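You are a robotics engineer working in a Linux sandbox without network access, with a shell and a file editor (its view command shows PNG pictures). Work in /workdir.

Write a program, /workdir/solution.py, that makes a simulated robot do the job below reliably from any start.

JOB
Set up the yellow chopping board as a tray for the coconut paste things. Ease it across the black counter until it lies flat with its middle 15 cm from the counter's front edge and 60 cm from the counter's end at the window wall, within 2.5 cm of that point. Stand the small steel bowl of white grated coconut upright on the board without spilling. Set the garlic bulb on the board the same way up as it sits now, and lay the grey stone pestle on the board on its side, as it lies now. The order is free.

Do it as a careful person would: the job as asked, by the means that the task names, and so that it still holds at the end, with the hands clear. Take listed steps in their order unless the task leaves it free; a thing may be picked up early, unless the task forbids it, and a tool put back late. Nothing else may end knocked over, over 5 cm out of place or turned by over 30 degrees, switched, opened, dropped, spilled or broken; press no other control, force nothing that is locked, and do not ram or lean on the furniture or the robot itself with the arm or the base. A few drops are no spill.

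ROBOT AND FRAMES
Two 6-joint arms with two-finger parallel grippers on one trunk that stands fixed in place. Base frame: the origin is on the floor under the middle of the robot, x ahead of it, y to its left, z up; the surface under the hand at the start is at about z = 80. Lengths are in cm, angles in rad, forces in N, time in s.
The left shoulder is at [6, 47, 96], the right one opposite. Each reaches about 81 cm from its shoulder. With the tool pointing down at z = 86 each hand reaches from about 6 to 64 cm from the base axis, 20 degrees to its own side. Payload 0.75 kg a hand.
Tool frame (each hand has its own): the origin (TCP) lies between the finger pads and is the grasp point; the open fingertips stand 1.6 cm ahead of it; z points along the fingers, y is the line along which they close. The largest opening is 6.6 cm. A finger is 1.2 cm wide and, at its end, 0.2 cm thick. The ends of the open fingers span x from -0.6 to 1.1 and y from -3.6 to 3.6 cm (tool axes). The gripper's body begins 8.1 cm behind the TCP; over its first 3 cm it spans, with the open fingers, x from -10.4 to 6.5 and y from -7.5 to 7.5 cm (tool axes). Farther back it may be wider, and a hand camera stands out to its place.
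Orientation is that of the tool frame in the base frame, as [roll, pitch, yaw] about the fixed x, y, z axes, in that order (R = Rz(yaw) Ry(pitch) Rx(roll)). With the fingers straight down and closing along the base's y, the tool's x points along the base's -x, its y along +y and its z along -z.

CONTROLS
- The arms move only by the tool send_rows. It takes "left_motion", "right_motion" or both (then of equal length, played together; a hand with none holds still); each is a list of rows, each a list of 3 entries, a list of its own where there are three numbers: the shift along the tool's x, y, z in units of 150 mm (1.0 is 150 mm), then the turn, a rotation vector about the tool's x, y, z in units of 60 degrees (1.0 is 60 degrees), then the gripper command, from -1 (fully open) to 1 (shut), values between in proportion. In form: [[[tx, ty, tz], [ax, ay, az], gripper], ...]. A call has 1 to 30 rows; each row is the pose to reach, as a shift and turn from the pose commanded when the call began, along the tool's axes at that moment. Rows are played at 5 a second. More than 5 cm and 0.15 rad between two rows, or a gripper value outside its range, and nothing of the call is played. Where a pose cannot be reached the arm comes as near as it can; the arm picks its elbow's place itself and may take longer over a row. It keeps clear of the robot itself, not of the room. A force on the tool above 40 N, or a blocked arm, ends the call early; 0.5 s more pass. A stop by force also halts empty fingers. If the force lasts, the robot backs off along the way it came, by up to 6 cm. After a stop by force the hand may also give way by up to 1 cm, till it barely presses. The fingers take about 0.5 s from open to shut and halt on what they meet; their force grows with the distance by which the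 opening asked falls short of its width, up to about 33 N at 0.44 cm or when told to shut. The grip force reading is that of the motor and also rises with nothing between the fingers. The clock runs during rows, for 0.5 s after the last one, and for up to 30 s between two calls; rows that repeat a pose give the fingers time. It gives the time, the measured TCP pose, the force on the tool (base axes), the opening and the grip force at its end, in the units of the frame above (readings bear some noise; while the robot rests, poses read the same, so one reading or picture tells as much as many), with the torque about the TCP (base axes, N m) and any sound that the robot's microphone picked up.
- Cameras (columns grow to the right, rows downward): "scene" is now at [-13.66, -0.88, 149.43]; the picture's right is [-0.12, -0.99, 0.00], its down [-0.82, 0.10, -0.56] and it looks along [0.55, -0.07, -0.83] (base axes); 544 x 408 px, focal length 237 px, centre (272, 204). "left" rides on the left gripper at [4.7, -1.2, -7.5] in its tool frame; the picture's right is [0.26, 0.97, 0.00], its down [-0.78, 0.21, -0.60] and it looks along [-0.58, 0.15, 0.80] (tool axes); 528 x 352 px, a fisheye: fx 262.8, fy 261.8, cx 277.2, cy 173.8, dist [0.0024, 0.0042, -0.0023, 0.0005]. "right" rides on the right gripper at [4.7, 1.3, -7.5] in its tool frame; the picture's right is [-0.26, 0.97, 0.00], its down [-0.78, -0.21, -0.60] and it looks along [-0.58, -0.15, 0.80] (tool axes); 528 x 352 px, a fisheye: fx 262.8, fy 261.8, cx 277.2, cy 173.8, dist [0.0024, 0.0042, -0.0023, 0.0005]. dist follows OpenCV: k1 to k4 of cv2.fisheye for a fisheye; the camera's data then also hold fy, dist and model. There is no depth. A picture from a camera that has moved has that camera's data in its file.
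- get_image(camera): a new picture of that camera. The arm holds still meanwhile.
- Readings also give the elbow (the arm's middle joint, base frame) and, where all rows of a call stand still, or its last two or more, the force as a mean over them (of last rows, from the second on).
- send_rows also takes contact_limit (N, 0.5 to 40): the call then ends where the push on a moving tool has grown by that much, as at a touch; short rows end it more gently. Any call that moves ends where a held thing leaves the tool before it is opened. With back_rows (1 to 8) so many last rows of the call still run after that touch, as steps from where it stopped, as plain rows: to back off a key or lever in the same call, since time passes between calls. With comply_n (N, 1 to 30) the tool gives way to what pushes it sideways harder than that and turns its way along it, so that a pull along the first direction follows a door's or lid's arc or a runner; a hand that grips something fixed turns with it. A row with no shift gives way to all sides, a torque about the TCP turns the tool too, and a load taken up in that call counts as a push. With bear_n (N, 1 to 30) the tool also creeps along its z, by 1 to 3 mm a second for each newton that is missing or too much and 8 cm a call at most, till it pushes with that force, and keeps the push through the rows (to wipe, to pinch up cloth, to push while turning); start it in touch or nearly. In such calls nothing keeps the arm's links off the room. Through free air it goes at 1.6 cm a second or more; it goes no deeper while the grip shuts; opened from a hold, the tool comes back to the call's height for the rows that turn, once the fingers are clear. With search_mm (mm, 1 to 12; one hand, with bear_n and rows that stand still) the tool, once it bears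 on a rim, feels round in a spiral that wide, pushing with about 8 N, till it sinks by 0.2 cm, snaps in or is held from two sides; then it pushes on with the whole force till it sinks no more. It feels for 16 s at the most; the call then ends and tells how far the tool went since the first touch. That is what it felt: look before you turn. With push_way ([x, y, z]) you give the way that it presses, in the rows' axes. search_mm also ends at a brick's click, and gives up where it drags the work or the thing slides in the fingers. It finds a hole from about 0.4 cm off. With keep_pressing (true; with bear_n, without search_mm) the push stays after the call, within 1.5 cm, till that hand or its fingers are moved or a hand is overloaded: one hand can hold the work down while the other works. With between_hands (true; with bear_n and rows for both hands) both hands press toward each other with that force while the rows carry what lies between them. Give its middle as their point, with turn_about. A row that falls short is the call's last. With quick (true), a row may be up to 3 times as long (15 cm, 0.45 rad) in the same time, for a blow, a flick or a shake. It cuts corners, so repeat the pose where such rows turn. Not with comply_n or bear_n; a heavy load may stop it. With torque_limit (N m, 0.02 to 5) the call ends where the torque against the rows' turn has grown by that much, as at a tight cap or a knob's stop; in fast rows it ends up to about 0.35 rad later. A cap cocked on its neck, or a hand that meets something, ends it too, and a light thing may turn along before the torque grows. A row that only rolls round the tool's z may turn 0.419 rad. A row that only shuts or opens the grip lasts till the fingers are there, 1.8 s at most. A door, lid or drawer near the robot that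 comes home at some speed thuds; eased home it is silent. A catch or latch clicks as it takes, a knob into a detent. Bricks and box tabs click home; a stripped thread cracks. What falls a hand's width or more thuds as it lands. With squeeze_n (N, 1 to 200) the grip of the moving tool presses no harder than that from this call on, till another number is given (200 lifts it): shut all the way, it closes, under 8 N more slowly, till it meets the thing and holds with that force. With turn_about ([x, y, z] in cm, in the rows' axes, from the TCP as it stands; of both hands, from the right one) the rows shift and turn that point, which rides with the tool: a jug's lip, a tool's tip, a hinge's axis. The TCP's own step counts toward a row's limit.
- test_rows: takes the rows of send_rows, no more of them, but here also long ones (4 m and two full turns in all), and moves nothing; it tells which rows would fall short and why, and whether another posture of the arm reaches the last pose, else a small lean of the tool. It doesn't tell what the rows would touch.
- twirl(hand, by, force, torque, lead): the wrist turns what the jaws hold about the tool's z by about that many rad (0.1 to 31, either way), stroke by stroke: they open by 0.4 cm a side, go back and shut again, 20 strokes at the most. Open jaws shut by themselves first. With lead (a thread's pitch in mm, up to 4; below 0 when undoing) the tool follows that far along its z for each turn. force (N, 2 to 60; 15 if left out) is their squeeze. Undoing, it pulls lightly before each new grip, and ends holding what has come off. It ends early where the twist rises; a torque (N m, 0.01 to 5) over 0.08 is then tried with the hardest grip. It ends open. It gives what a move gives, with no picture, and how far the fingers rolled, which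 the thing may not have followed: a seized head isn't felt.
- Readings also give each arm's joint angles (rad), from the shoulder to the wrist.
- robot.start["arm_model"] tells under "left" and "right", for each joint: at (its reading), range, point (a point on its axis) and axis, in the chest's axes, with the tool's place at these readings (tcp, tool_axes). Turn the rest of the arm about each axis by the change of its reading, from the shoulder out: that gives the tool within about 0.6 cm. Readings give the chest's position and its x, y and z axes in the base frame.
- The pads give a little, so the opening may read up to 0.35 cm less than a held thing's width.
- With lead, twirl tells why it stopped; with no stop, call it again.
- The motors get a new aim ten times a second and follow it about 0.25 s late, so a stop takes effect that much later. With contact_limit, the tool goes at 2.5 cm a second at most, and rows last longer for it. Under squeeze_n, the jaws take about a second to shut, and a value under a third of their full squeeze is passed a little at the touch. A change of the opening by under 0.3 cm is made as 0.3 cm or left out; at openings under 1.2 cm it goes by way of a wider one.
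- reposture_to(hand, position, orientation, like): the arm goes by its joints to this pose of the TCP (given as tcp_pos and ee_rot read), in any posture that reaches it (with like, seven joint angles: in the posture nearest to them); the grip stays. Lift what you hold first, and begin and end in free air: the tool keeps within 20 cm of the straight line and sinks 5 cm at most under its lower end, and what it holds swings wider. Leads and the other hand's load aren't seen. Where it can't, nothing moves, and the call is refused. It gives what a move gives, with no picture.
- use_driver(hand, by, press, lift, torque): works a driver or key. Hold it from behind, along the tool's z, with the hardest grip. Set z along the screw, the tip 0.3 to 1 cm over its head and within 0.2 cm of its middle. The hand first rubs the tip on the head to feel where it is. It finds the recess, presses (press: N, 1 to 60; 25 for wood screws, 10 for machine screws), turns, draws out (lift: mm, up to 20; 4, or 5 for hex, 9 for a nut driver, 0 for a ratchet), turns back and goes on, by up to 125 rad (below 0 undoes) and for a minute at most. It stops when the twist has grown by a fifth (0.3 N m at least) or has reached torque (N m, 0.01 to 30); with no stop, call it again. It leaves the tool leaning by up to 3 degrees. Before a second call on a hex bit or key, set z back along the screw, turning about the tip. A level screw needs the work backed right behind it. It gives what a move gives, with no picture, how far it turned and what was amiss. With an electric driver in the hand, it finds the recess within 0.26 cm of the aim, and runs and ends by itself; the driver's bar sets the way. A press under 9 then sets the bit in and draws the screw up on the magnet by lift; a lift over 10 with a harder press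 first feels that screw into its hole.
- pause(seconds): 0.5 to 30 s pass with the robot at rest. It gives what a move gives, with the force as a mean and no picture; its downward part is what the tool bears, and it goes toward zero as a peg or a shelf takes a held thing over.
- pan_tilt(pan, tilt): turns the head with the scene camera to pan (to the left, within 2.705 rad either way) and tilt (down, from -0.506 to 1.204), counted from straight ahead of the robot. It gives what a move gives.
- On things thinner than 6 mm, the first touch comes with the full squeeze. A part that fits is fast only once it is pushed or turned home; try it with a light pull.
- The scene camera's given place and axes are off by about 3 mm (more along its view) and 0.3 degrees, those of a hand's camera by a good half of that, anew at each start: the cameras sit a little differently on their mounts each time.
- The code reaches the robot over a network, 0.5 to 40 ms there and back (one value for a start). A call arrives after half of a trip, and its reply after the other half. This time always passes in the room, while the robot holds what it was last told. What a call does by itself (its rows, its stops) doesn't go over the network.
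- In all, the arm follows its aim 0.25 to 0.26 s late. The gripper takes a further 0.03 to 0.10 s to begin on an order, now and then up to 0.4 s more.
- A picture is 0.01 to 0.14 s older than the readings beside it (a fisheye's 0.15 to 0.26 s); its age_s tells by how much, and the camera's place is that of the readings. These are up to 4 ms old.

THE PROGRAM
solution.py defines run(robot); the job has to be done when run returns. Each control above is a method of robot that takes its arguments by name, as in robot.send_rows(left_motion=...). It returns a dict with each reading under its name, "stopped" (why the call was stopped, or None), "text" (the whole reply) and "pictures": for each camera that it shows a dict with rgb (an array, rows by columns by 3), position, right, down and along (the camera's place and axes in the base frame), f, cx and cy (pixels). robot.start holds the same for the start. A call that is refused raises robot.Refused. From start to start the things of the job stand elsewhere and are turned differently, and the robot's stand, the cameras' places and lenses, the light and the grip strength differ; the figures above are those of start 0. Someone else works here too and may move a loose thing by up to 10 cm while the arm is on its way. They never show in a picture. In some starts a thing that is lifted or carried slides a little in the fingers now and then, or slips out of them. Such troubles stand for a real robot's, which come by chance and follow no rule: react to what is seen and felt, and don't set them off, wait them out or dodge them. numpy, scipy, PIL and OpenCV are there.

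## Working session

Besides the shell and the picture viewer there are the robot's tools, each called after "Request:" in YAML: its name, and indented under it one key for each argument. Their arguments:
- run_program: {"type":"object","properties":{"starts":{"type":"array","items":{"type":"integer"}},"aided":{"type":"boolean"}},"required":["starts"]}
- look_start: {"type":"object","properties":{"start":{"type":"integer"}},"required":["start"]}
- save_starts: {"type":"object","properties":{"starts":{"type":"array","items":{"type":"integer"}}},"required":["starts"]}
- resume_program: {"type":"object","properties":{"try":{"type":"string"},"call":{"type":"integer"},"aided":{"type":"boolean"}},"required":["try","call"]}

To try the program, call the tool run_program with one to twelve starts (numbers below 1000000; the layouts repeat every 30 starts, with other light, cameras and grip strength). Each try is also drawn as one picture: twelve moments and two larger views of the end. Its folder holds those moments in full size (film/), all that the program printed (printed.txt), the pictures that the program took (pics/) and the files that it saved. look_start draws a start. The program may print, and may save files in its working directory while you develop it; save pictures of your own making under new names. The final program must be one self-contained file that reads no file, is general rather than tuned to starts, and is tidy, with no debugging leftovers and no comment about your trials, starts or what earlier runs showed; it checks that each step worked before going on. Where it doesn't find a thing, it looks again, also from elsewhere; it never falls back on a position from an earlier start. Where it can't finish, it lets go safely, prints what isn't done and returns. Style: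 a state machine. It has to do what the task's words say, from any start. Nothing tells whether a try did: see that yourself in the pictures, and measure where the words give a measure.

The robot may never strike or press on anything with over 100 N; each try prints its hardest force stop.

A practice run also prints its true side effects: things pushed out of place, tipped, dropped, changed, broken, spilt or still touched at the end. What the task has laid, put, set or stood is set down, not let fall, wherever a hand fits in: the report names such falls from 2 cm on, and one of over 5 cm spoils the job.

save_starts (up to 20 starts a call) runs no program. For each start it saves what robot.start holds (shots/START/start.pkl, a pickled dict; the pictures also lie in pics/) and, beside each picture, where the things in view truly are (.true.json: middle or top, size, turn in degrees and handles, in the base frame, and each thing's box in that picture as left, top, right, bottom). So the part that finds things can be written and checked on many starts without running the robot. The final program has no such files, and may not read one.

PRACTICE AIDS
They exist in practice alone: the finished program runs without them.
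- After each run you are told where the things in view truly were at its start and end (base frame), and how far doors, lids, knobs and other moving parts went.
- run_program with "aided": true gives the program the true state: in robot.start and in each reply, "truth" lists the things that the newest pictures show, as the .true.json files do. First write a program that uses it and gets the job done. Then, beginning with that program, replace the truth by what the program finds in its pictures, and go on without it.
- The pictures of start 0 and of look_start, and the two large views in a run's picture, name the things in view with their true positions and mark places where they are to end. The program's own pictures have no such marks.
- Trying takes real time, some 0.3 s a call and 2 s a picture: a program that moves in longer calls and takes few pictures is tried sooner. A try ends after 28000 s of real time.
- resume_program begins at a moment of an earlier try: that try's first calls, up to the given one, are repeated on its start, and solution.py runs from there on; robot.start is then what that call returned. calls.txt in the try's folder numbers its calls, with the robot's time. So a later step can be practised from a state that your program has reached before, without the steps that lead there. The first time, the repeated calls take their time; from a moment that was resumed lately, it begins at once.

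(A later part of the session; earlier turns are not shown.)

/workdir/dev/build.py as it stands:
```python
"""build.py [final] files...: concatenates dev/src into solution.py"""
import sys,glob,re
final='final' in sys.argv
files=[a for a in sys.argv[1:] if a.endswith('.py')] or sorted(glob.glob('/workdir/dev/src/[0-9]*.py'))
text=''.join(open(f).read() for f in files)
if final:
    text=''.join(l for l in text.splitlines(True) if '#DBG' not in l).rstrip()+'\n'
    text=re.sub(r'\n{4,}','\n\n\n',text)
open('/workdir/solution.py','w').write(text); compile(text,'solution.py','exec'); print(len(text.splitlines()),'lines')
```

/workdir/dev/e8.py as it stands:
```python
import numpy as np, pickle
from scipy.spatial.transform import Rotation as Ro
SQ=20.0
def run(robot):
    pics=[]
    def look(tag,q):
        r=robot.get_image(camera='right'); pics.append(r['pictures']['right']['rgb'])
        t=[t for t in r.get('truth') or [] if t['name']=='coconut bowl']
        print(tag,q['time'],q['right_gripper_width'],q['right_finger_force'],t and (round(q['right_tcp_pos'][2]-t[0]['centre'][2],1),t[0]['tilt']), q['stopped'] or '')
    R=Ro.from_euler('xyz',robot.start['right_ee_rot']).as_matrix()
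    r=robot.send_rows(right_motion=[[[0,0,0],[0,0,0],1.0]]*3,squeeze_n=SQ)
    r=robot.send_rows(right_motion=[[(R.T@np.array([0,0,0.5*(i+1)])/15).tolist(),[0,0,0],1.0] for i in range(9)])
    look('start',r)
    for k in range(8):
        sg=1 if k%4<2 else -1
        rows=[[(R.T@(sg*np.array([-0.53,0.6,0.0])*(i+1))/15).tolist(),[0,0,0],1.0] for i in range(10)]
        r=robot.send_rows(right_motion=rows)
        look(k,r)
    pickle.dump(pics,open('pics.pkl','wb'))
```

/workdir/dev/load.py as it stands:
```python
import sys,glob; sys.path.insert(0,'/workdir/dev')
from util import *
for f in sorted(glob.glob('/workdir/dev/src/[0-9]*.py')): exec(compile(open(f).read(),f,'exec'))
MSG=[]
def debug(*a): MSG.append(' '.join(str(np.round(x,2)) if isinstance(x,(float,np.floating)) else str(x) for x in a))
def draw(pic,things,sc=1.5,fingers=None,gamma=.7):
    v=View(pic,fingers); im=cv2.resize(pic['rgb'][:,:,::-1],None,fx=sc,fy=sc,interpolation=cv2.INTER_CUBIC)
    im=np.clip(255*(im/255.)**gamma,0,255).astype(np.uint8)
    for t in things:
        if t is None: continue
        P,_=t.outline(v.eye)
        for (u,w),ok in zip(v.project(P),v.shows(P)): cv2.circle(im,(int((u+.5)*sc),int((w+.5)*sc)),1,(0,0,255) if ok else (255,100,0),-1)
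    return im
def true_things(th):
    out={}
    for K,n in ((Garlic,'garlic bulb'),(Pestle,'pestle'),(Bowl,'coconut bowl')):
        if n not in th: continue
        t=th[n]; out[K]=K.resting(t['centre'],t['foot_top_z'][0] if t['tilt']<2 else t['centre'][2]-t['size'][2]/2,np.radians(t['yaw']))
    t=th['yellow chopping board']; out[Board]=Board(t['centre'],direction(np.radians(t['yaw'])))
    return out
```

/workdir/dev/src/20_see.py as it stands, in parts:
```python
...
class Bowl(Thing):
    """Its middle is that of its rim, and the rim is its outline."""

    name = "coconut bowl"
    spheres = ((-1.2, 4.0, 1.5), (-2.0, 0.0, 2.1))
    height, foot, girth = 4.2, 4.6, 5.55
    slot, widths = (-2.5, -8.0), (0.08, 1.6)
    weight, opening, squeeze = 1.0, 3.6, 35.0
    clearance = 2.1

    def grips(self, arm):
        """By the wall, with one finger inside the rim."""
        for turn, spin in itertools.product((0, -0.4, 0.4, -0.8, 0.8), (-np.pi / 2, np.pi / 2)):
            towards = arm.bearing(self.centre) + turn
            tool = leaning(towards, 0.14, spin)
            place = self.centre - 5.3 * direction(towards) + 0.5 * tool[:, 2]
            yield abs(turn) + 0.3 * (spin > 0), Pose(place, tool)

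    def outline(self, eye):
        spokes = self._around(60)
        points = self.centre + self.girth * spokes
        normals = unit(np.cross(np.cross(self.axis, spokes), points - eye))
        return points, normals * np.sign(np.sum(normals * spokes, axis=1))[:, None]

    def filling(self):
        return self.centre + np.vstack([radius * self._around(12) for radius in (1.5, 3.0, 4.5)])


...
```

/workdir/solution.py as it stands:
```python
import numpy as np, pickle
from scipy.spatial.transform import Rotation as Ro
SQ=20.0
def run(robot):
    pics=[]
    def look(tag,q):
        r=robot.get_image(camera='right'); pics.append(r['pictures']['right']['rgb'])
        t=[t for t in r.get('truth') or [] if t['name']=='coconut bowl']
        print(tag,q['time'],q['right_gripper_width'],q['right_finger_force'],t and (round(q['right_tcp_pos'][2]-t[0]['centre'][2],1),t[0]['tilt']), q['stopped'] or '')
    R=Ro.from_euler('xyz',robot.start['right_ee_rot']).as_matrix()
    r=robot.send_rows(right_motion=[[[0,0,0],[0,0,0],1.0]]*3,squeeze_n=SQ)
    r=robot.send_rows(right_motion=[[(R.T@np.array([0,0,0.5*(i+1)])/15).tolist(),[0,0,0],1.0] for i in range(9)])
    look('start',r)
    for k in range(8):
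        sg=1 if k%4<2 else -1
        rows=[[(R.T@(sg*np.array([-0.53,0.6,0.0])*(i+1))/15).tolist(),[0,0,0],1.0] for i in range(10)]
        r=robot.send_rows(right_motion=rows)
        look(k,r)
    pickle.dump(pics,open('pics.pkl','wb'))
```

```bash
cd /workdir/dev; cat src/30_plan.py src/90_debug.py
```

```text
# ---------------------------------------------------------------- planning

CARRY_OVER_Z = BOARD_Z + 5.4
CLUTTER_Z = COUNTER_Z + 2.4
STAND_OFF = 7.0
BODY = np.array([[x, y, -9.6] for x in np.linspace(-9.0, 5.0, 6) for y in np.linspace(-6, 6, 5)])

Plan = namedtuple("Plan", "cost arm grip place slot carry_z", defaults=(None, None, None))


def cheapest(plans):
    return min((plan for plan in plans if plan.cost < np.inf), key=lambda p: p.cost, default=None)


def gap(a, b):
    """The least distance between two sets of spheres."""
    return np.min(norm(a[0][:, None] - b[0]) - a[1][:, None] - b[1])


def hand_balls(pose, opening):
    centres, radii = finger_balls(pose, opening)
    return np.vstack([centres, pose.p + BODY @ pose.R.T]), np.r_[radii, np.full(len(BODY), 1.6)]


def shortfall(value, wanted):
    return max(wanted - value, 0.0) ** 2


def strain(arm, pose, easy_stretch=53.0):
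    """The cost of a pose: it grows towards full stretch, a straight wrist and the joints' ends."""
    stretch = arm.stretch(pose)
    roll, pitch, spin = np.abs(arm.joints(pose)[3:])
    if not 17 < stretch < 59.6 or pitch > 1.8 or spin > 2.1:
        return np.inf
    return (0.12 * shortfall(easy_stretch, stretch) + 30 * shortfall(pitch, 0.35)
            + 2 * shortfall(1.7, spin) + 3 * shortfall(0.8, roll))


def crowding(pose, opening, obstacles):
    """The cost of coming near the obstacles, and of bringing the hand's body near the counter."""
    hand = hand_balls(pose, opening)
    room = min([gap(hand, balls) for balls in obstacles], default=np.inf)
    under = np.min((hand[0][:, 2] - hand[1])[-len(BODY):]) - CLUTTER_Z
    if room < 0 or under < -0.6:
        return np.inf
    return 2 * shortfall(room, 1.5) + 2 * shortfall(under, 1.0)


def carried(thing, grip, pose):
    """Where a thing that was taken at the grip pose is when the tool has that pose."""
    turn = pose.R @ grip.R.T
    return type(thing)(pose.p + turn @ (thing.centre - grip.p), turn @ thing.axis)


def above_board(grip, opening, board):
    """The grip, raised as far as the fingertips need where they are over the board."""
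    centres, radii = finger_balls(grip, opening)
    lowest = np.min((centres[:, 2] - radii)[board.depth(centres) > -radii], initial=np.inf)
    return shifted(grip, max(BOARD_Z + 0.1 - lowest, 0.0) * UP)


def free_slots(thing, board, others):
    """Ways for the thing to rest on the board, as (cost, thing), the best first."""
    yaws = np.radians([0, -12, 12, -25, 25, -50, 50, 90]) if thing.half_length else [0.0]
    obstacles, slots = [other.balls() for other in others], []
    for x, y, yaw in itertools.product(np.arange(-8, 8.1), np.arange(-12, 12.1), yaws):
        laid = thing.resting(board.place([x, y]), BOARD_Z, board.yaw + yaw)
        margin = board.depth(laid.spine()).min() - thing.foot
        if margin > 0.7:
            cost = 0.25 * norm(np.subtract([x, y], thing.slot)) + abs(yaw)
            slots.append((cost + shortfall(margin, 2.2), laid))
    roomy = []
    for cost, laid in sorted(slots, key=lambda slot: slot[0])[:400]:
        room = min([gap(laid.balls(), balls) for balls in obstacles], default=np.inf)
        if room > 0.7:
            roomy.append((cost + shortfall(room, 2.5), laid))
    return sorted(roomy, key=lambda slot: slot[0])[:14]


def carry_path(grip, place, carry_z):
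    """Tool poses from over the grip to over the place; the turn is done before the way ends."""
    rise = (carry_z - BOARD_Z) * UP
    start = Pose(at_height(grip.p, place.p[2]) + rise, grip.R)
    end = shifted(place, rise)
    return [Pose(between(start, end, share).p, between(start, end, min(share / 0.75, 1)).R)
            for share in np.linspace(0, 1, 9)]


def plan_placing(arm, thing, grip, slots, others):
    """The best way to set down a thing that is held at the grip pose, or None."""
    obstacles, options = [other.balls() for other in others], []
    for slot_cost, laid in slots:
        if thing.half_length:
            turns = wrap(heading(laid.axis) - heading(thing.axis) + np.array([0, np.pi]))
        else:
            turns = arm.bearing(laid.centre) - arm.bearing(thing.centre) + np.arange(-2, 3) * 0.3
        for turn in turns:
            place = Pose(laid.centre + rot_z(turn) @ (grip.p - thing.centre), rot_z(turn) @ grip.R)
            cost = slot_cost + 0.4 * abs(turn) + strain(arm, place)
            if cost < np.inf:
                options.append((cost + crowding(place, thing.opening, obstacles), place, laid))
    plans = []
    for cost, place, laid in sorted(options, key=lambda option: option[0])[:4]:
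        for extra, carry_z in ((0.0, BOARD_Z + thing.clearance), (4.0, CARRY_OVER_Z)):
            path = carry_path(grip, place, carry_z)
            moving = [balls for pose in path for balls in (
                carried(thing, grip, pose).balls(), hand_balls(pose, thing.widths[1]))]
            if all(gap(a, b) > 0.4 for a in moving for b in obstacles) or extra:
                total = cost + extra + max(strain(arm, pose) for pose in path) / 2
                plans.append(Plan(total, arm, grip, place, laid, carry_z))
                break
    return cheapest(plans)


def plan_transfer(arms, thing, board, others):
    """The best way to take the thing and set it on the board, or None."""
    obstacles, options = [other.balls() for other in others], []
    for arm in arms:
        for cost, grip in thing.grips(arm):
            grip = above_board(grip, thing.opening, board)
            cost += strain(arm, grip) + strain(arm, backed_off(grip, STAND_OFF)) / 2
            options.append((cost + crowding(grip, thing.opening, obstacles), arm, grip))
    slots, best = free_slots(thing, board, others), None
    for cost, arm, grip in sorted(options, key=lambda option: option[0]):
        if cost >= (best.cost if best else np.inf):
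            break
        plan = plan_placing(arm, thing, grip, slots, others)
        if plan and (best is None or cost + plan.cost < best.cost):
            best = plan._replace(cost=cost + plan.cost)
    return best


def plan_slide(arms, board, goal, things):
    """The best way to touch the board near its middle with shut fingertips, or None."""
    obstacles = [thing.balls() for thing in things]
    staying = [thing.balls() for thing in things if not on_board(thing, board)]
    spots, plans = itertools.product(np.arange(-6, 6.1, 1.5), repeat=2), []
    for arm, spot, lean in itertools.product(arms, spots, (0.3, 0.45, 0.6, 0.72)):
        tool = leaning(arm.bearing((board.centre + goal) / 2), lean)
        touch = Pose(board.place(spot) - tool @ [1.0, 0.0, 1.6], tool)
        end = shifted(touch, goal - board.centre)
        cost = norm(np.array(spot)) + lean + strain(arm, touch, 50) + strain(arm, end, 50)
        cost += crowding(touch, 0.0, obstacles) + crowding(end, 0.0, staying)
        plans.append(Plan(cost, arm, touch))
    return cheapest(plans)


def in_the_way(thing, board, goal):
    """Whether the board would push the thing, or come too near it to take it, as it slides."""
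    room = 3.0 if isinstance(thing, Garlic) else 1.2
    return any(Board(between_point, board.axis).depth(thing.spine()).max() > -thing.foot - room
               for between_point in np.linspace(board.centre, goal, 12))


def on_board(thing, board):
    return board.depth(thing.spine()).min() > thing.foot


def support_under(thing, board):
    return BOARD_Z if board.depth(thing.centre) > 0 else COUNTER_Z


def follow(thing, grip, seen):
    """The grip, moved along with the thing to where it is seen, but kept near its height."""
    turn = rot_z(wrap(heading(seen.axis) - heading(thing.axis)) if thing.half_length else 0.0)
    place = seen.centre + turn @ (grip.p - thing.centre)
    place[2] = np.clip(place[2], grip.p[2] - 0.2, grip.p[2] + 0.4)
    return Pose(place, turn @ grip.R)
import pickle  #DBG
np.set_printoptions(precision=2, suppress=True, linewidth=220)  #DBG
LOG = []; TRUTH = {}; NOTES = []  #DBG
def debug(*a):  #DBG
    NOTES.append(' '.join(str(np.round(x, 2)) if isinstance(x, (float, np.floating)) else str(x) for x in a))  #DBG
    open('notes.txt', 'a').write(NOTES[-1] + '\n')  #DBG
def debug_reply(reply, side, arm=None):  #DBG
    if reply['stopped']: debug('STOPPED', reply['stopped'][:70], arm.pose.p, arm.width, reply['time']); debug_picture(arm.robot.get_image(camera=side), side, 'stop', arm)  #DBG
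    extra = [l for l in reply['text'].split('\n') if not l.startswith(('left', 'right', 'time', 'chest', 'head', 'stopped'))]  #DBG
    if extra and reply['stopped']: debug('TEXT', extra)  #DBG
def debug_picture(reply, camera, tag, arm=None, **more):  #DBG
    seen = {t['name']: t for t in reply.get('truth') or []}  #DBG
    TRUTH.update(seen)  #DBG
    LOG.append(dict(camera=camera, tag=tag, pic=reply['pictures'][camera], truth=dict(TRUTH), seen=list(seen), pose=arm and tuple(arm.pose), width=arm and arm.width, **more))  #DBG
    s = ' '.join(f"{n.split()[0][:4]}{seen[n]['centre']}y{seen[n]['yaw']:.0f}t{seen[n]['tilt']}" for n in ('yellow chopping board', 'garlic bulb', 'pestle', 'coconut bowl') if n in seen)  #DBG
    debug('PIC', len(LOG) - 1, camera, tag, s)  #DBG
def debug_save():  #DBG
    pickle.dump(LOG, open('log.pkl', 'wb'))  #DBG
MODE = ''; DONE = set()  #DBG
DROPS = [-9.0, -1.0, 4.0]  #DBG
def inject(job, plan):  #DBG
    if MODE == 'bowl' and job.thing.name == 'coconut bowl' and DROPS:  #DBG
        path = carry_path(plan.grip, plan.place, plan.carry_z); want = DROPS.pop(0)  #DBG
        fine = [between(a, b, s) for a, b in zip(path, path[1:]) for s in np.arange(0, 1, 0.1)]  #DBG
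        i = int(np.argmin([abs(job.board.depth(carried(job.thing, job.grip, p).centre) - want) for p in fine]))  #DBG
        job.arm.move(*fine[:i + 1:10], fine[i], speed=4.0)  #DBG
        job.arm.set_opening(1.3, rows=3); job.arm.load = 0.0  #DBG
        job.inspect(carried(job.thing, job.grip, job.arm.pose), 2.0)  #DBG
        raise Interrupted('INJECTED drop')  #DBG
    if MODE != 'edge' or job.thing.name in DONE: return  #DBG
    DONE.add(job.thing.name)  #DBG
    path = carry_path(plan.grip, plan.place, plan.carry_z)  #DBG
    fine = [between(a, b, s) for a, b in zip(path, path[1:]) for s in np.arange(0, 1, 0.1)]  #DBG
    want = {'garlic bulb': -0.3, 'coconut bowl': 0.0, 'pestle': 0.0}[job.thing.name]  #DBG
    i = int(np.argmin([abs(job.board.depth(carried(job.thing, job.grip, p).centre) - want) for p in fine]))  #DBG
    job.arm.move(*fine[:i + 1:10], fine[i], speed=4.0)  #DBG
    job.arm.set_opening(job.thing.opening, rows=3)  #DBG
    job.arm.load = 0.0  #DBG
    raise Interrupted('INJECTED drop')  #DBG
RNG = np.random.default_rng()  #DBG
TRUE_GOAL = []  #DBG
def inject_blind(job, view, thing):  #DBG
    if MODE == 'again' and 'blind' not in DONE and view.fingers is None: return None  #DBG
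    return thing  #DBG
def inject_stale(job):  #DBG
    DONE.add('blind')  #DBG
    if MODE in ('again', 'bowl', 'goal') and len(job.things) == 3 and all(on_board(t, job.board) for t in job.things.values()) and norm(job.goal - job.board.centre) < BOARD_AIM:  #DBG
        if not TRUE_GOAL: TRUE_GOAL.append(job.goal.copy()); job.goal = job.goal + 7 * direction(RNG.uniform(1.2, 3.4)); debug('BOARD INJECTED goal', job.goal - TRUE_GOAL[0])  #DBG
        else: job.goal = TRUE_GOAL[0]  #DBG
    if MODE != 'stale': return  #DBG
    steps = [t for t in (job.things.get(k) for k in KINDS) if t and not on_board(t, job.board)]  #DBG
    if norm(job.goal - job.board.centre) > BOARD_AIM: steps = [t for t in steps if in_the_way(t, job.board, job.goal)] + [job.board]  #DBG
    if not steps or steps[0].name in DONE: return  #DBG
    t = steps[0]; DONE.add(t.name); c = t.centre.copy()  #DBG
    for _ in range(50):  #DBG
        t.centre = c + RNG.uniform(2, 10) * direction(RNG.uniform(0, 7))  #DBG
        if t is job.board or (job.board.depth(t.spine()).max() < -t.girth and t.centre[0] < job.goal[0] + 19): break  #DBG
    debug('BOARD INJECTED stale', t.name, t.centre - c)  #DBG
```

```bash
cd /workdir/dev; cat src/40_job.py; cat summ.py
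```

```text
# ---------------------------------------------------------------- the job

KINDS = (Garlic, Bowl, Pestle)
HEAD_POSES = ((-0.1, 0.85), (-0.45, 0.8), (0.35, 0.95))
TRAVEL_Z = 94.0
BOARD_AIM = 1.2
BOARD_PRESS = 10.5
BOARD_LAG = 0.9
MAX_TRIES = 7
MAX_MISHAPS = 25


class Job:
    """The state machine. Each state does one step, checks it and returns the next state.

    survey -> choose -> touch_board -> slide_board -> survey
                     -> approach -> take -> carry -> set_down -> survey
                     -> finish
    A step that fails leads to recover, and from there back to carry or survey.
    """

    def __init__(self, robot):
        self.robot = robot
        self.arms = [Arm(robot, "left"), Arm(robot, "right")]
        self.head = None
        self.goal = self.board = None
        self.things = {}
        self.tries = Counter()
        self.mishaps = 0
        self.arm = self.thing = None     # the arm at work and the thing that it is after
        self.grip = None                 # the tool pose that goes with the thing's place
        self.plan = None

    def run(self):
        state = self.survey
        while state:
            debug('STATE', state.__name__)  #DBG
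            try:
                state = state()
            except (Interrupted, self.robot.Refused) as mishap:
                print(f"{state.__name__}: {mishap}")
                debug('TROUBLE', state.__name__, mishap)  #DBG
                self.mishaps += 1
                state = self.recover if self.mishaps < MAX_MISHAPS + 3 else self.finish

    # -- states

    def survey(self):
        """Find the goal, the board and the three things, with the arms out of the way."""
        for arm in self.arms:
            if arm.pose.p[2] < TRAVEL_Z:
                arm.move(Pose(at_height(arm.pose.p, TRAVEL_Z), arm.pose.R), speed=8.0, free=False)
            arm.go_to_rest()
        self.board, self.things, self.arm, self.thing = None, {}, None, None
        for view in self.views():
            if self.goal is None:
                self.goal = find_goal(view)
                debug('goal', self.goal)  #DBG
            if self.goal is None:
                continue
            self.board = self.board or find_board(view, self.area(-20))
            for kind in (Bowl, Pestle, Garlic):
                others = [thing for other, thing in self.things.items() if other is not kind]
                thing = find_thing(view, kind, self.area(-15.5), self.board, others)
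                thing = inject_blind(self, view, thing)  #DBG
                if thing and (kind not in self.things or thing.score > self.things[kind].score):
                    self.things[kind] = thing
            debug('survey', self.board and (self.board.centre[:2], round(np.degrees(self.board.yaw), 1)), [(t.name[:4], t.centre[:2], round(float(t.score), 2)) for t in self.things.values()])  #DBG
            if self.board and sum(t.score > t.sure for t in self.things.values()) == len(KINDS):
                break
        return self.choose if self.board and self.mishaps < MAX_MISHAPS else self.finish

    def choose(self):
        """Pick the next step. What lies in the board's way goes onto it before it slides."""
        inject_stale(self)  #DBG
        steps = waiting = [self.things[kind] for kind in KINDS
                           if kind in self.things and not on_board(self.things[kind], self.board)]
        if norm(self.goal - self.board.centre) > BOARD_AIM:
            blocking = [thing for thing in waiting if in_the_way(thing, self.board, self.goal)]
            steps = blocking + [self.board] + [thing for thing in waiting if thing not in blocking]
        for step in steps:
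            if self.tries[type(step)] >= MAX_TRIES:
                continue
            self.thing = None if step is self.board else step
            if self.thing:
                self.plan = plan_transfer(self.arms, step, self.board, self.others())
                debug('plan', step.name, self.plan and (self.plan.arm.side, self.plan.cost, self.plan.slot.centre - self.board.centre, self.plan.carry_z))  #DBG
            else:
                self.plan = plan_slide(self.arms, self.board, self.goal, self.others())
            if self.plan:
                self.arm, self.grip = self.plan.arm, self.plan.grip
                self.tries[type(step)] += 1
                return self.approach if self.thing else self.touch_board
        return self.finish

    def touch_board(self):
        """Put the shut fingertips on the board."""
        arm, touch = self.arm, self.grip
        arm.opening = 0.0
        arm.move(Pose(at_height(touch.p, TRAVEL_Z), touch.R), shifted(touch, 5.5 * UP), speed=12.0)
        if self.scene_changed():
            raise Interrupted("something has been moved")
        arm.move(shifted(touch, 1.2 * UP), speed=5.0)
        self.lower(touch)
        return self.slide_board

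    def slide_board(self):
        """Press on the board and draw it along until the head sees it at the goal."""
        arm = self.arm
        burden = sum(thing.weight for thing in self.others() if on_board(thing, self.board))
        burden += min(self.tries[Board] - 1, 2)
        arm.move(arm.pose, press=BOARD_PRESS, free=False)
        target = shifted(arm.pose, BOARD_LAG * unit(self.goal - self.board.centre))
        for _ in range(4):
            start, shift = arm.pose, self.goal - self.board.centre
            if norm(shift) < 0.6:
                break
            # Drawing the hand in eases its push, so a laden or stubborn board then needs more.
            inward = max(-unit(shift) @ direction(arm.bearing(start.p)), 0.0)
            target, press = shifted(target, shift), BOARD_PRESS + 1.2 * inward * burden
            arm.move(target, speed=3.0, press=press, free=False)
            expected = Board(self.board.centre + arm.pose.p - start.p, self.board.axis)
            board = self.locate_board(self.look(), expected)
            debug('board', board and (board.centre, np.degrees(board.yaw), board.match))  #DBG
            if board is None or norm(board.centre - expected.centre) > 2.5:
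                raise Interrupted("the board does not follow the fingers")
            self.board = board
        arm.relax()
        arm.move(shifted(arm.pose, 3.0 * UP), speed=3.0, free=False)
        return self.survey

    def approach(self):
        """Bring the open hand to the thing, and aim anew with the hand's camera as it nears."""
        arm, hover = self.arm, backed_off(self.grip, STAND_OFF)
        arm.opening = self.thing.opening
        arm.move(Pose(at_height(hover.p, TRAVEL_Z), hover.R), hover, speed=12.0)
        planned = expected = self.thing
        for distance, search in ((3.8, 3.0), (0.0, 1.5), (0.0, 1.2)):
            seen = self.inspect(expected, search)
            if seen is None:
                raise Interrupted(f"the {self.thing.name} is not where it was")
            self.thing, expected = seen, seen if expected is planned else expected
            arm.settle(backed_off(follow(planned, self.plan.grip, seen), distance))
        return self.take

    def take(self):
        """Shut the hand on the thing and lift it."""
        arm, thing = self.arm, self.thing
        arm.set_opening(0.0, thing.squeeze, rows=3)
        debug('gripped', arm.width)  #DBG
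        if not self.holding():
            raise Interrupted(f"the {thing.name} is not between the fingers")
        seen = self.inspect(thing, 1.5) or thing
        support = support_under(thing, self.board)
        self.thing = thing.resting(seen.centre, support, heading(seen.axis))
        self.grip, arm.load = arm.pose, thing.weight
        arm.move(shifted(arm.pose, (self.plan.carry_z - support) * UP), speed=2.5, free=False)
        return self.carry

    def carry(self):
        """Carry the thing low, to just over its place on the board."""
        self.check_hold()
        self.scene_changed()
        slots = free_slots(self.thing, self.board, self.others())
        plan = plan_placing(self.arm, self.thing, self.grip, slots, self.others())
        if plan is None:
            raise Interrupted(f"there is no place for the {self.thing.name}")
        self.plan = plan
        inject(self, plan)  #DBG
        self.arm.move(*carry_path(plan.grip, plan.place, plan.carry_z), speed=4.0)
        self.check_hold()
        if self.scene_changed():
            raise Interrupted("something has been moved")
        return self.set_down

    def set_down(self):
        """Lower the thing until the board bears it, let go and draw the hand back."""
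        arm = self.arm
        drop = at_height(self.plan.slot.centre - self.thing.centre, BOARD_Z - self.thing.support)
        place = shifted(self.grip, drop)
        if norm(arm.pose.p - place.p - UP) > 0.6:
            arm.move(shifted(place, UP), speed=3.0)
        self.lower(place)
        self.inspect(self.plan.slot, 1.5)  #DBG
        self.release()
        self.inspect(self.plan.slot, 2.0)  #DBG
        return self.survey

    def recover(self):
        """Carry on with what is still held, or else put it down, let go and draw the hand back."""
        if self.holding():
            if self.mishaps % 4 and self.mishaps < MAX_MISHAPS:
                return self.carry
            thing = carried(self.thing, self.grip, self.arm.pose)
            with suppress(Interrupted):
                self.lower(shifted(self.arm.pose, (BOARD_Z - thing.support) * UP))
        if self.arm and self.arm.pose.p[2] < TRAVEL_Z:
            self.release()
        return self.survey

    def finish(self):
        """Tell what is not done."""
        undone = [f"the {kind.name} is not on the board" for kind in KINDS
                  if not (self.board and kind in self.things
                          and on_board(self.things[kind], self.board))]
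        if self.board is None or norm(self.goal - self.board.centre) > 2.0:
            undone.insert(0, "the board is not at its place")
        print("Not done: " + "; ".join(undone) if undone else "The tray is set.")
        return None

    # -- parts of steps

    def others(self):
        return [thing for kind, thing in self.things.items() if kind is not type(self.thing)]

    def holding(self):
        if not (self.arm and self.thing) or self.arm.opening > 0:
            return False
        return self.thing.widths[0] < self.arm.width < self.thing.widths[1]

    def check_hold(self):
        """Make sure that the thing has come along with the hand, and see how it sits now."""
        if not self.holding():
            raise Interrupted(f"the {self.thing.name} has slipped out")
        expected = carried(self.thing, self.grip, self.arm.pose)
        seen = self.inspect(expected, 1.8) or expected
        self.thing = seen if norm(seen.centre - expected.centre) > seen.doubt else expected
        self.grip = self.arm.pose

    def lower(self, pose):
        """Go down to about this pose, until the hand stays behind its aim."""
        for depth in np.arange(0.55, 3.0, 0.45):
            self.arm.move(shifted(pose, -depth * UP), speed=2.0, free=False)
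            debug('lower', depth, 'lag', self.arm.pose.p[2] - pose.p[2] + depth)  #DBG
            if self.arm.pose.p[2] > pose.p[2] - depth + 0.3:
                return
        raise Interrupted("nothing bears the hand")

    def release(self):
        """Let go and draw back. Empty fingers stay shut, so as not to sweep what lies by them."""
        arm = self.arm
        arm.load = 0.0
        arm.relax()
        if self.thing and arm.width > 0.05:
            arm.set_opening(self.thing.opening, rows=2)
        arm.move(backed_off(arm.pose, 6.0), speed=5.0, free=False)

    # -- looking

    def area(self, nearest):
        """The x and y values of the counter that is searched; x begins `nearest` from the goal."""
        return self.goal[0] + np.arange(nearest, 32, 0.3), self.goal[1] + np.arange(-57, 66, 0.3)

    def look(self, head=HEAD_POSES[0]):
        if head != self.head:
            self.robot.pan_tilt(pan=head[0], tilt=head[1])
            self.head = head
        reply = self.robot.get_image(camera="scene")
        debug_picture(reply, 'scene', 'scene', self.arm)  #DBG
        return View(reply["pictures"]["scene"])

    def look_from(self, arm):
        reply = self.robot.get_image(camera=arm.side)
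        debug_picture(reply, arm.side, self.thing.name if self.thing else '', arm)  #DBG
        return View(reply["pictures"][arm.side], finger_balls(arm.pose, arm.width))

    def views(self):
        """Ever new views of the counter: from the head, and then from each hand."""
        for head in HEAD_POSES:
            yield self.look(head)
        for arm in self.arms:
            inward = -np.sign(arm.shoulder[1])
            arm.move(Pose(arm.shoulder + [28.0, 22.0 * inward, 9.0], leaning(0.3 * inward, 0.0)))
            view = self.look_from(arm)
            arm.go_to_rest()
            yield view

    def inspect(self, expected, search):
        """The thing as the hand's camera shows it near where it is expected, or None."""
        view = self.look_from(self.arm)
        LOG[-1]['expected'] = (expected.centre.copy(), expected.axis.copy())  #DBG
        seen = type(expected)(expected.centre, expected.axis)
        fit_outline(view, view.pale, seen, [2.0, 2.0, 0.6], [0.1, 0.1, 0.2], search)
        debug('inspect', seen.name, seen.centre, 'd', seen.centre - expected.centre, 'ax', seen.axis, 'm', seen.match, 'local', (seen.centre - self.arm.pose.p) @ self.arm.pose.R)  #DBG
        return seen if seen.match > 0.5 else None

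    def locate_board(self, view, expected):
        """The board near where it is expected, or else anywhere on the counter, or None."""
        board = refit_board(view, expected)
        if board is None or board.match < 0.5:
            board = max(board, find_board(view, self.area(-20)), key=lambda b: b.match if b else 0)
        return board

    def scene_changed(self):
        """Look past the arm; note and tell whether the board or another thing has been moved."""
        view, changed = self.look(), False
        board = self.locate_board(view, Board(self.board.centre, self.board.axis))
        debug('board', board and (board.centre, np.degrees(board.yaw), board.match))  #DBG
        if board and norm(board.place(BOARD_HALF) - self.board.place(BOARD_HALF)) > 1.3:
            self.board, changed = board, True
        for old in self.others():
            known = [thing for thing in (self.thing, *self.others()) if thing and thing is not old]
            new = find_thing(view, type(old), self.area(-15.5), self.board, known)
            if new and new.score > new.sure and norm(new.centre - old.centre) > 2.5:
                self.things[type(old)], changed = new, True
                debug('BOARD thing moved', new.name, new.centre, old.centre, new.score)  #DBG
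        return changed


def run(robot):
    try:  #DBG
        Job(robot).run()  #DBG
    finally:  #DBG
        debug_save()  #DBG
    return  #DBG
    Job(robot).run()
"""summ.py runprefix...: one block per run"""
exec(open('/workdir/dev/load.py').read())
import pickle,re
NM={'garlic bulb':'g','coconut bowl':'b','pestle':'p'}
for run in sys.argv[1:]:
  for d in sorted(glob.glob(f'/workdir/runs/{run}*'),key=lambda d:(d.split('/')[-1][:3],int(d.split('start')[-1]))):
    notes=open(d+'/notes.txt').read().split('\n'); s=int(d.split('start')[-1])
    seq=''; 
    for l in notes:
        if l.startswith('plan'): seq+=l[5].upper() if 'None' not in l else '!'+l[5]
        if l=='STATE touch_board': seq+='S'
    F=max([norm(np.array(eval(m))) for l in notes for m in re.findall(r' F (\[.*?\])',l)] or [0])
    ms={k:[float(re.search(r' m ([\d.]+)',l).group(1)) for l in notes if l.startswith('inspect '+k)] for k in NM}
    line=f"{d.split('/')[-1]} {seq} Fmax{F:.0f} minm "+' '.join(f"{NM[k]}{min(v):.2f}" for k,v in ms.items() if v)
    L=pickle.load(open(d+'/log.pkl','rb')); th=L[-1]['truth']
    if th:
        g=np.array(truth(s%30)['counter front strip']['top'])+[2,-45,0] if s%30<20 else np.array(th['counter front strip']['top'])+[2,-45,0]
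        b=th['yellow chopping board']; B=Board(b['centre'],direction(np.radians(b['yaw'])))
        line+=f" | board {(B.centre-g)[:2].round(1)} y{b['yaw']:.0f}"
        for k in NM: line+=f" {NM[k]}{((np.array(th[k]['centre'])-B.centre)@rot_z(B.yaw))[:2].round(1)}t{th[k]['tilt']}/{max(e['truth'][k]['tilt'] for e in L if k in e['truth'])}"
    print(line.replace('  ',' ').replace('[ ','['))
    for l in notes:
        if l.startswith(('TROUBLE','STOPPED','TEXT','BOARD')): print('    ',l[:170])
```

```bash
cd /workdir/dev; sed -i 's/^SQ=.*/SQ=10.0/' e8.py; cp e8.py ../solution.py; cat ../runs/021_start103/printed.txt; cat ../runs/020_start103/printed.txt; sed -n 45,62p ../runs/018_start103/calls.txt
```

```text
start 90.8 0.27 20.3 (1.9, 2) 
0 93.9 0.21 20.6 (2.4, 3) 
1 96.4 0.21 20.9 (2.3, 2) 
2 98.9 0.21 20.7 (2.3, 3) 
3 101.4 0.21 20.7 (2.4, 3) 
4 103.9 0.21 20.5 (2.5, 3) 
5 106.5 0.21 20.3 (2.3, 2) 
6 109.0 0.21 20.1 (2.3, 2) 
7 111.5 0.21 20.4 (2.4, 3) 
start 89.9 [50.96, -40.66, 86.99] 0.3 33.2 ([56.2, -39.4, 85.4], 1)
0 91.4 [48.53, -38.27, 86.59] 0.3 33.2 ([53.7, -36.5, 85.0], 2)
1 92.7 [46.48, -35.87, 86.49] 0.27 32.4 ([51.6, -33.7, 84.5], 3)
2 94.0 [44.3, -33.47, 86.39] 0.27 32.7 ([49.3, -30.8, 84.3], 4)
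3 95.3 [42.3, -31.15, 86.3] 0.27 32.9 ([47.0, -28.1, 84.2], 5)
4 96.6 [40.32, -28.64, 86.17] 0.27 32.8 ([44.8, -25.1, 84.1], 6)
5 98.0 [38.14, -26.29, 85.91] 0.27 33.4 ([42.3, -22.3, 83.8], 7)
45 75.4 s get_image
46 80.3 s send_rows
47 80.4 s get_image
48 82.5 s send_rows
49 82.5 s get_image
50 84.9 s send_rows
51 84.9 s get_image
52 86.2 s send_rows
53 87.5 s send_rows
54 87.5 s get_image
55 89.9 s send_rows
56 89.9 s get_image
57 89.9 s get_image
58 96.8 s send_rows
59 98.3 s send_rows
60 98.3 s get_image
61 98.3 s get_image
62 100.1 s send_rows
```

Request:
resume_program:
  try: "018_start103"
  call: 52
  aided: true

```text
start 103: the program ran to its end; ended at 112 s after 19 calls; force stops 0; side effects: coconut bowl is still touched; picture: runs/022_start103/film.png
truly, at the start (base frame, cm): yellow chopping board middle [39.3, 1.4, 80.4], turned 0.0 degrees; counter front strip top [38.0, 35.0, 80.0], turned -90.0 degrees; coconut bowl middle [55.9, -39.4, 82.1], turned 53.0 degrees; garlic bulb middle [58.9, 4.8, 82.1], turned -140.0 degrees; pestle middle [32.1, 27.4, 81.9], turned 118.0 degrees; right burner knob middle [65.7, 15.6, 86.8], turned to 0.0 degrees (shut 0.0, open 180.0); serving spoon middle [57.0, 25.0, 81.1], turned 86.0 degrees; green plastic basin middle [73.5, -12.5, 85.6], turned -90.0 degrees; trivet middle [38.0, -54.0, 80.9], turned -90.0 degrees
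truly, at the end (base frame, cm): yellow chopping board middle [39.5, -10.2, 80.4], turned 0.0 degrees; counter front strip top [38.0, 35.0, 80.0], turned -90.0 degrees; coconut bowl middle [55.8, -39.6, 86.5], turned 52.0 degrees; garlic bulb middle [44.6, -6.8, 83.0], turned -155.0 degrees; pestle middle [32.1, 27.4, 81.9], turned 118.0 degrees; blender speed dial middle [65.7, -51.0, 88.5], turned to 0.0 degrees (shut 0.0, open 120.0); trivet middle [38.0, -54.0, 80.9], turned -90.0 degrees; grocery cupboard drawer middle [54.3, -45.0, 67.8], slid to 0.0 (shut 0.0, open 59.5); blender middle [75.0, -51.0, 87.5], turned -90.0 degrees; blender cord middle [64.6, -63.7, 82.4]; blender plug middle [55.0, -68.8, 96.0], turned 180.0 degrees; blender jug middle [75.0, -53.5, 105.3], turned -90.0 degrees; green plastic basin middle [73.5, -12.5, 85.6], turned -90.0 degrees; serving spoon middle [57.0, 25.0, 81.1], turned 86.0 degrees; left burner knob middle [65.7, 50.0, 86.8], turned to 0.0 degrees (shut 0.0, open 180.0); blender lid middle [75.0, -51.0, 116.2], turned -90.0 degrees
truly, parts that move: right burner knob turns from 0 (shut) to 180 (open) degrees: 0 at the start, 0 to 0 on the way, 0 at the end; grocery cupboard drawer slides from 0 (shut) to 595 (open) mm: 0 at the start, 0 to 0 on the way, 0 at the end; left burner knob turns from 0 (shut) to 180 (open) degrees: 0 at the start, 0 to 0 on the way, 0 at the end; blender speed dial turns from 0 (shut) to 120 (open) degrees: 0 at the start, 0 to 0 on the way, 0 at the end
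start 92.1 0.33 10.8 (1.8, 2) 
0 94.7 0.3 9.9 (1.8, 1) 
1 97.2 0.3 10.1 (1.6, 1) 
2 99.7 0.3 9.9 (1.6, 1) 
3 102.2 0.3 10.1 (1.7, 0) 
4 104.8 0.3 9.7 (1.8, 1) 
5 107.3 0.3 9.4 (1.6, 0) 
6 109.8 0.3 9.2 (1.6, 1) 
7 112.3 0.3 9.6 (1.7, 0)
```

```bash
cd /workdir/dev; sed -i 's/weight, opening, squeeze = 1.0, 3.6, 35.0/weight, opening, squeeze = 1.0, 3.6, 14.0/' src/20_see.py; python build.py; grep -n "1.0, 3.6" ../solution.py
```

```text
1196 lines
367:    weight, opening, squeeze = 1.0, 3.6, 14.0
```

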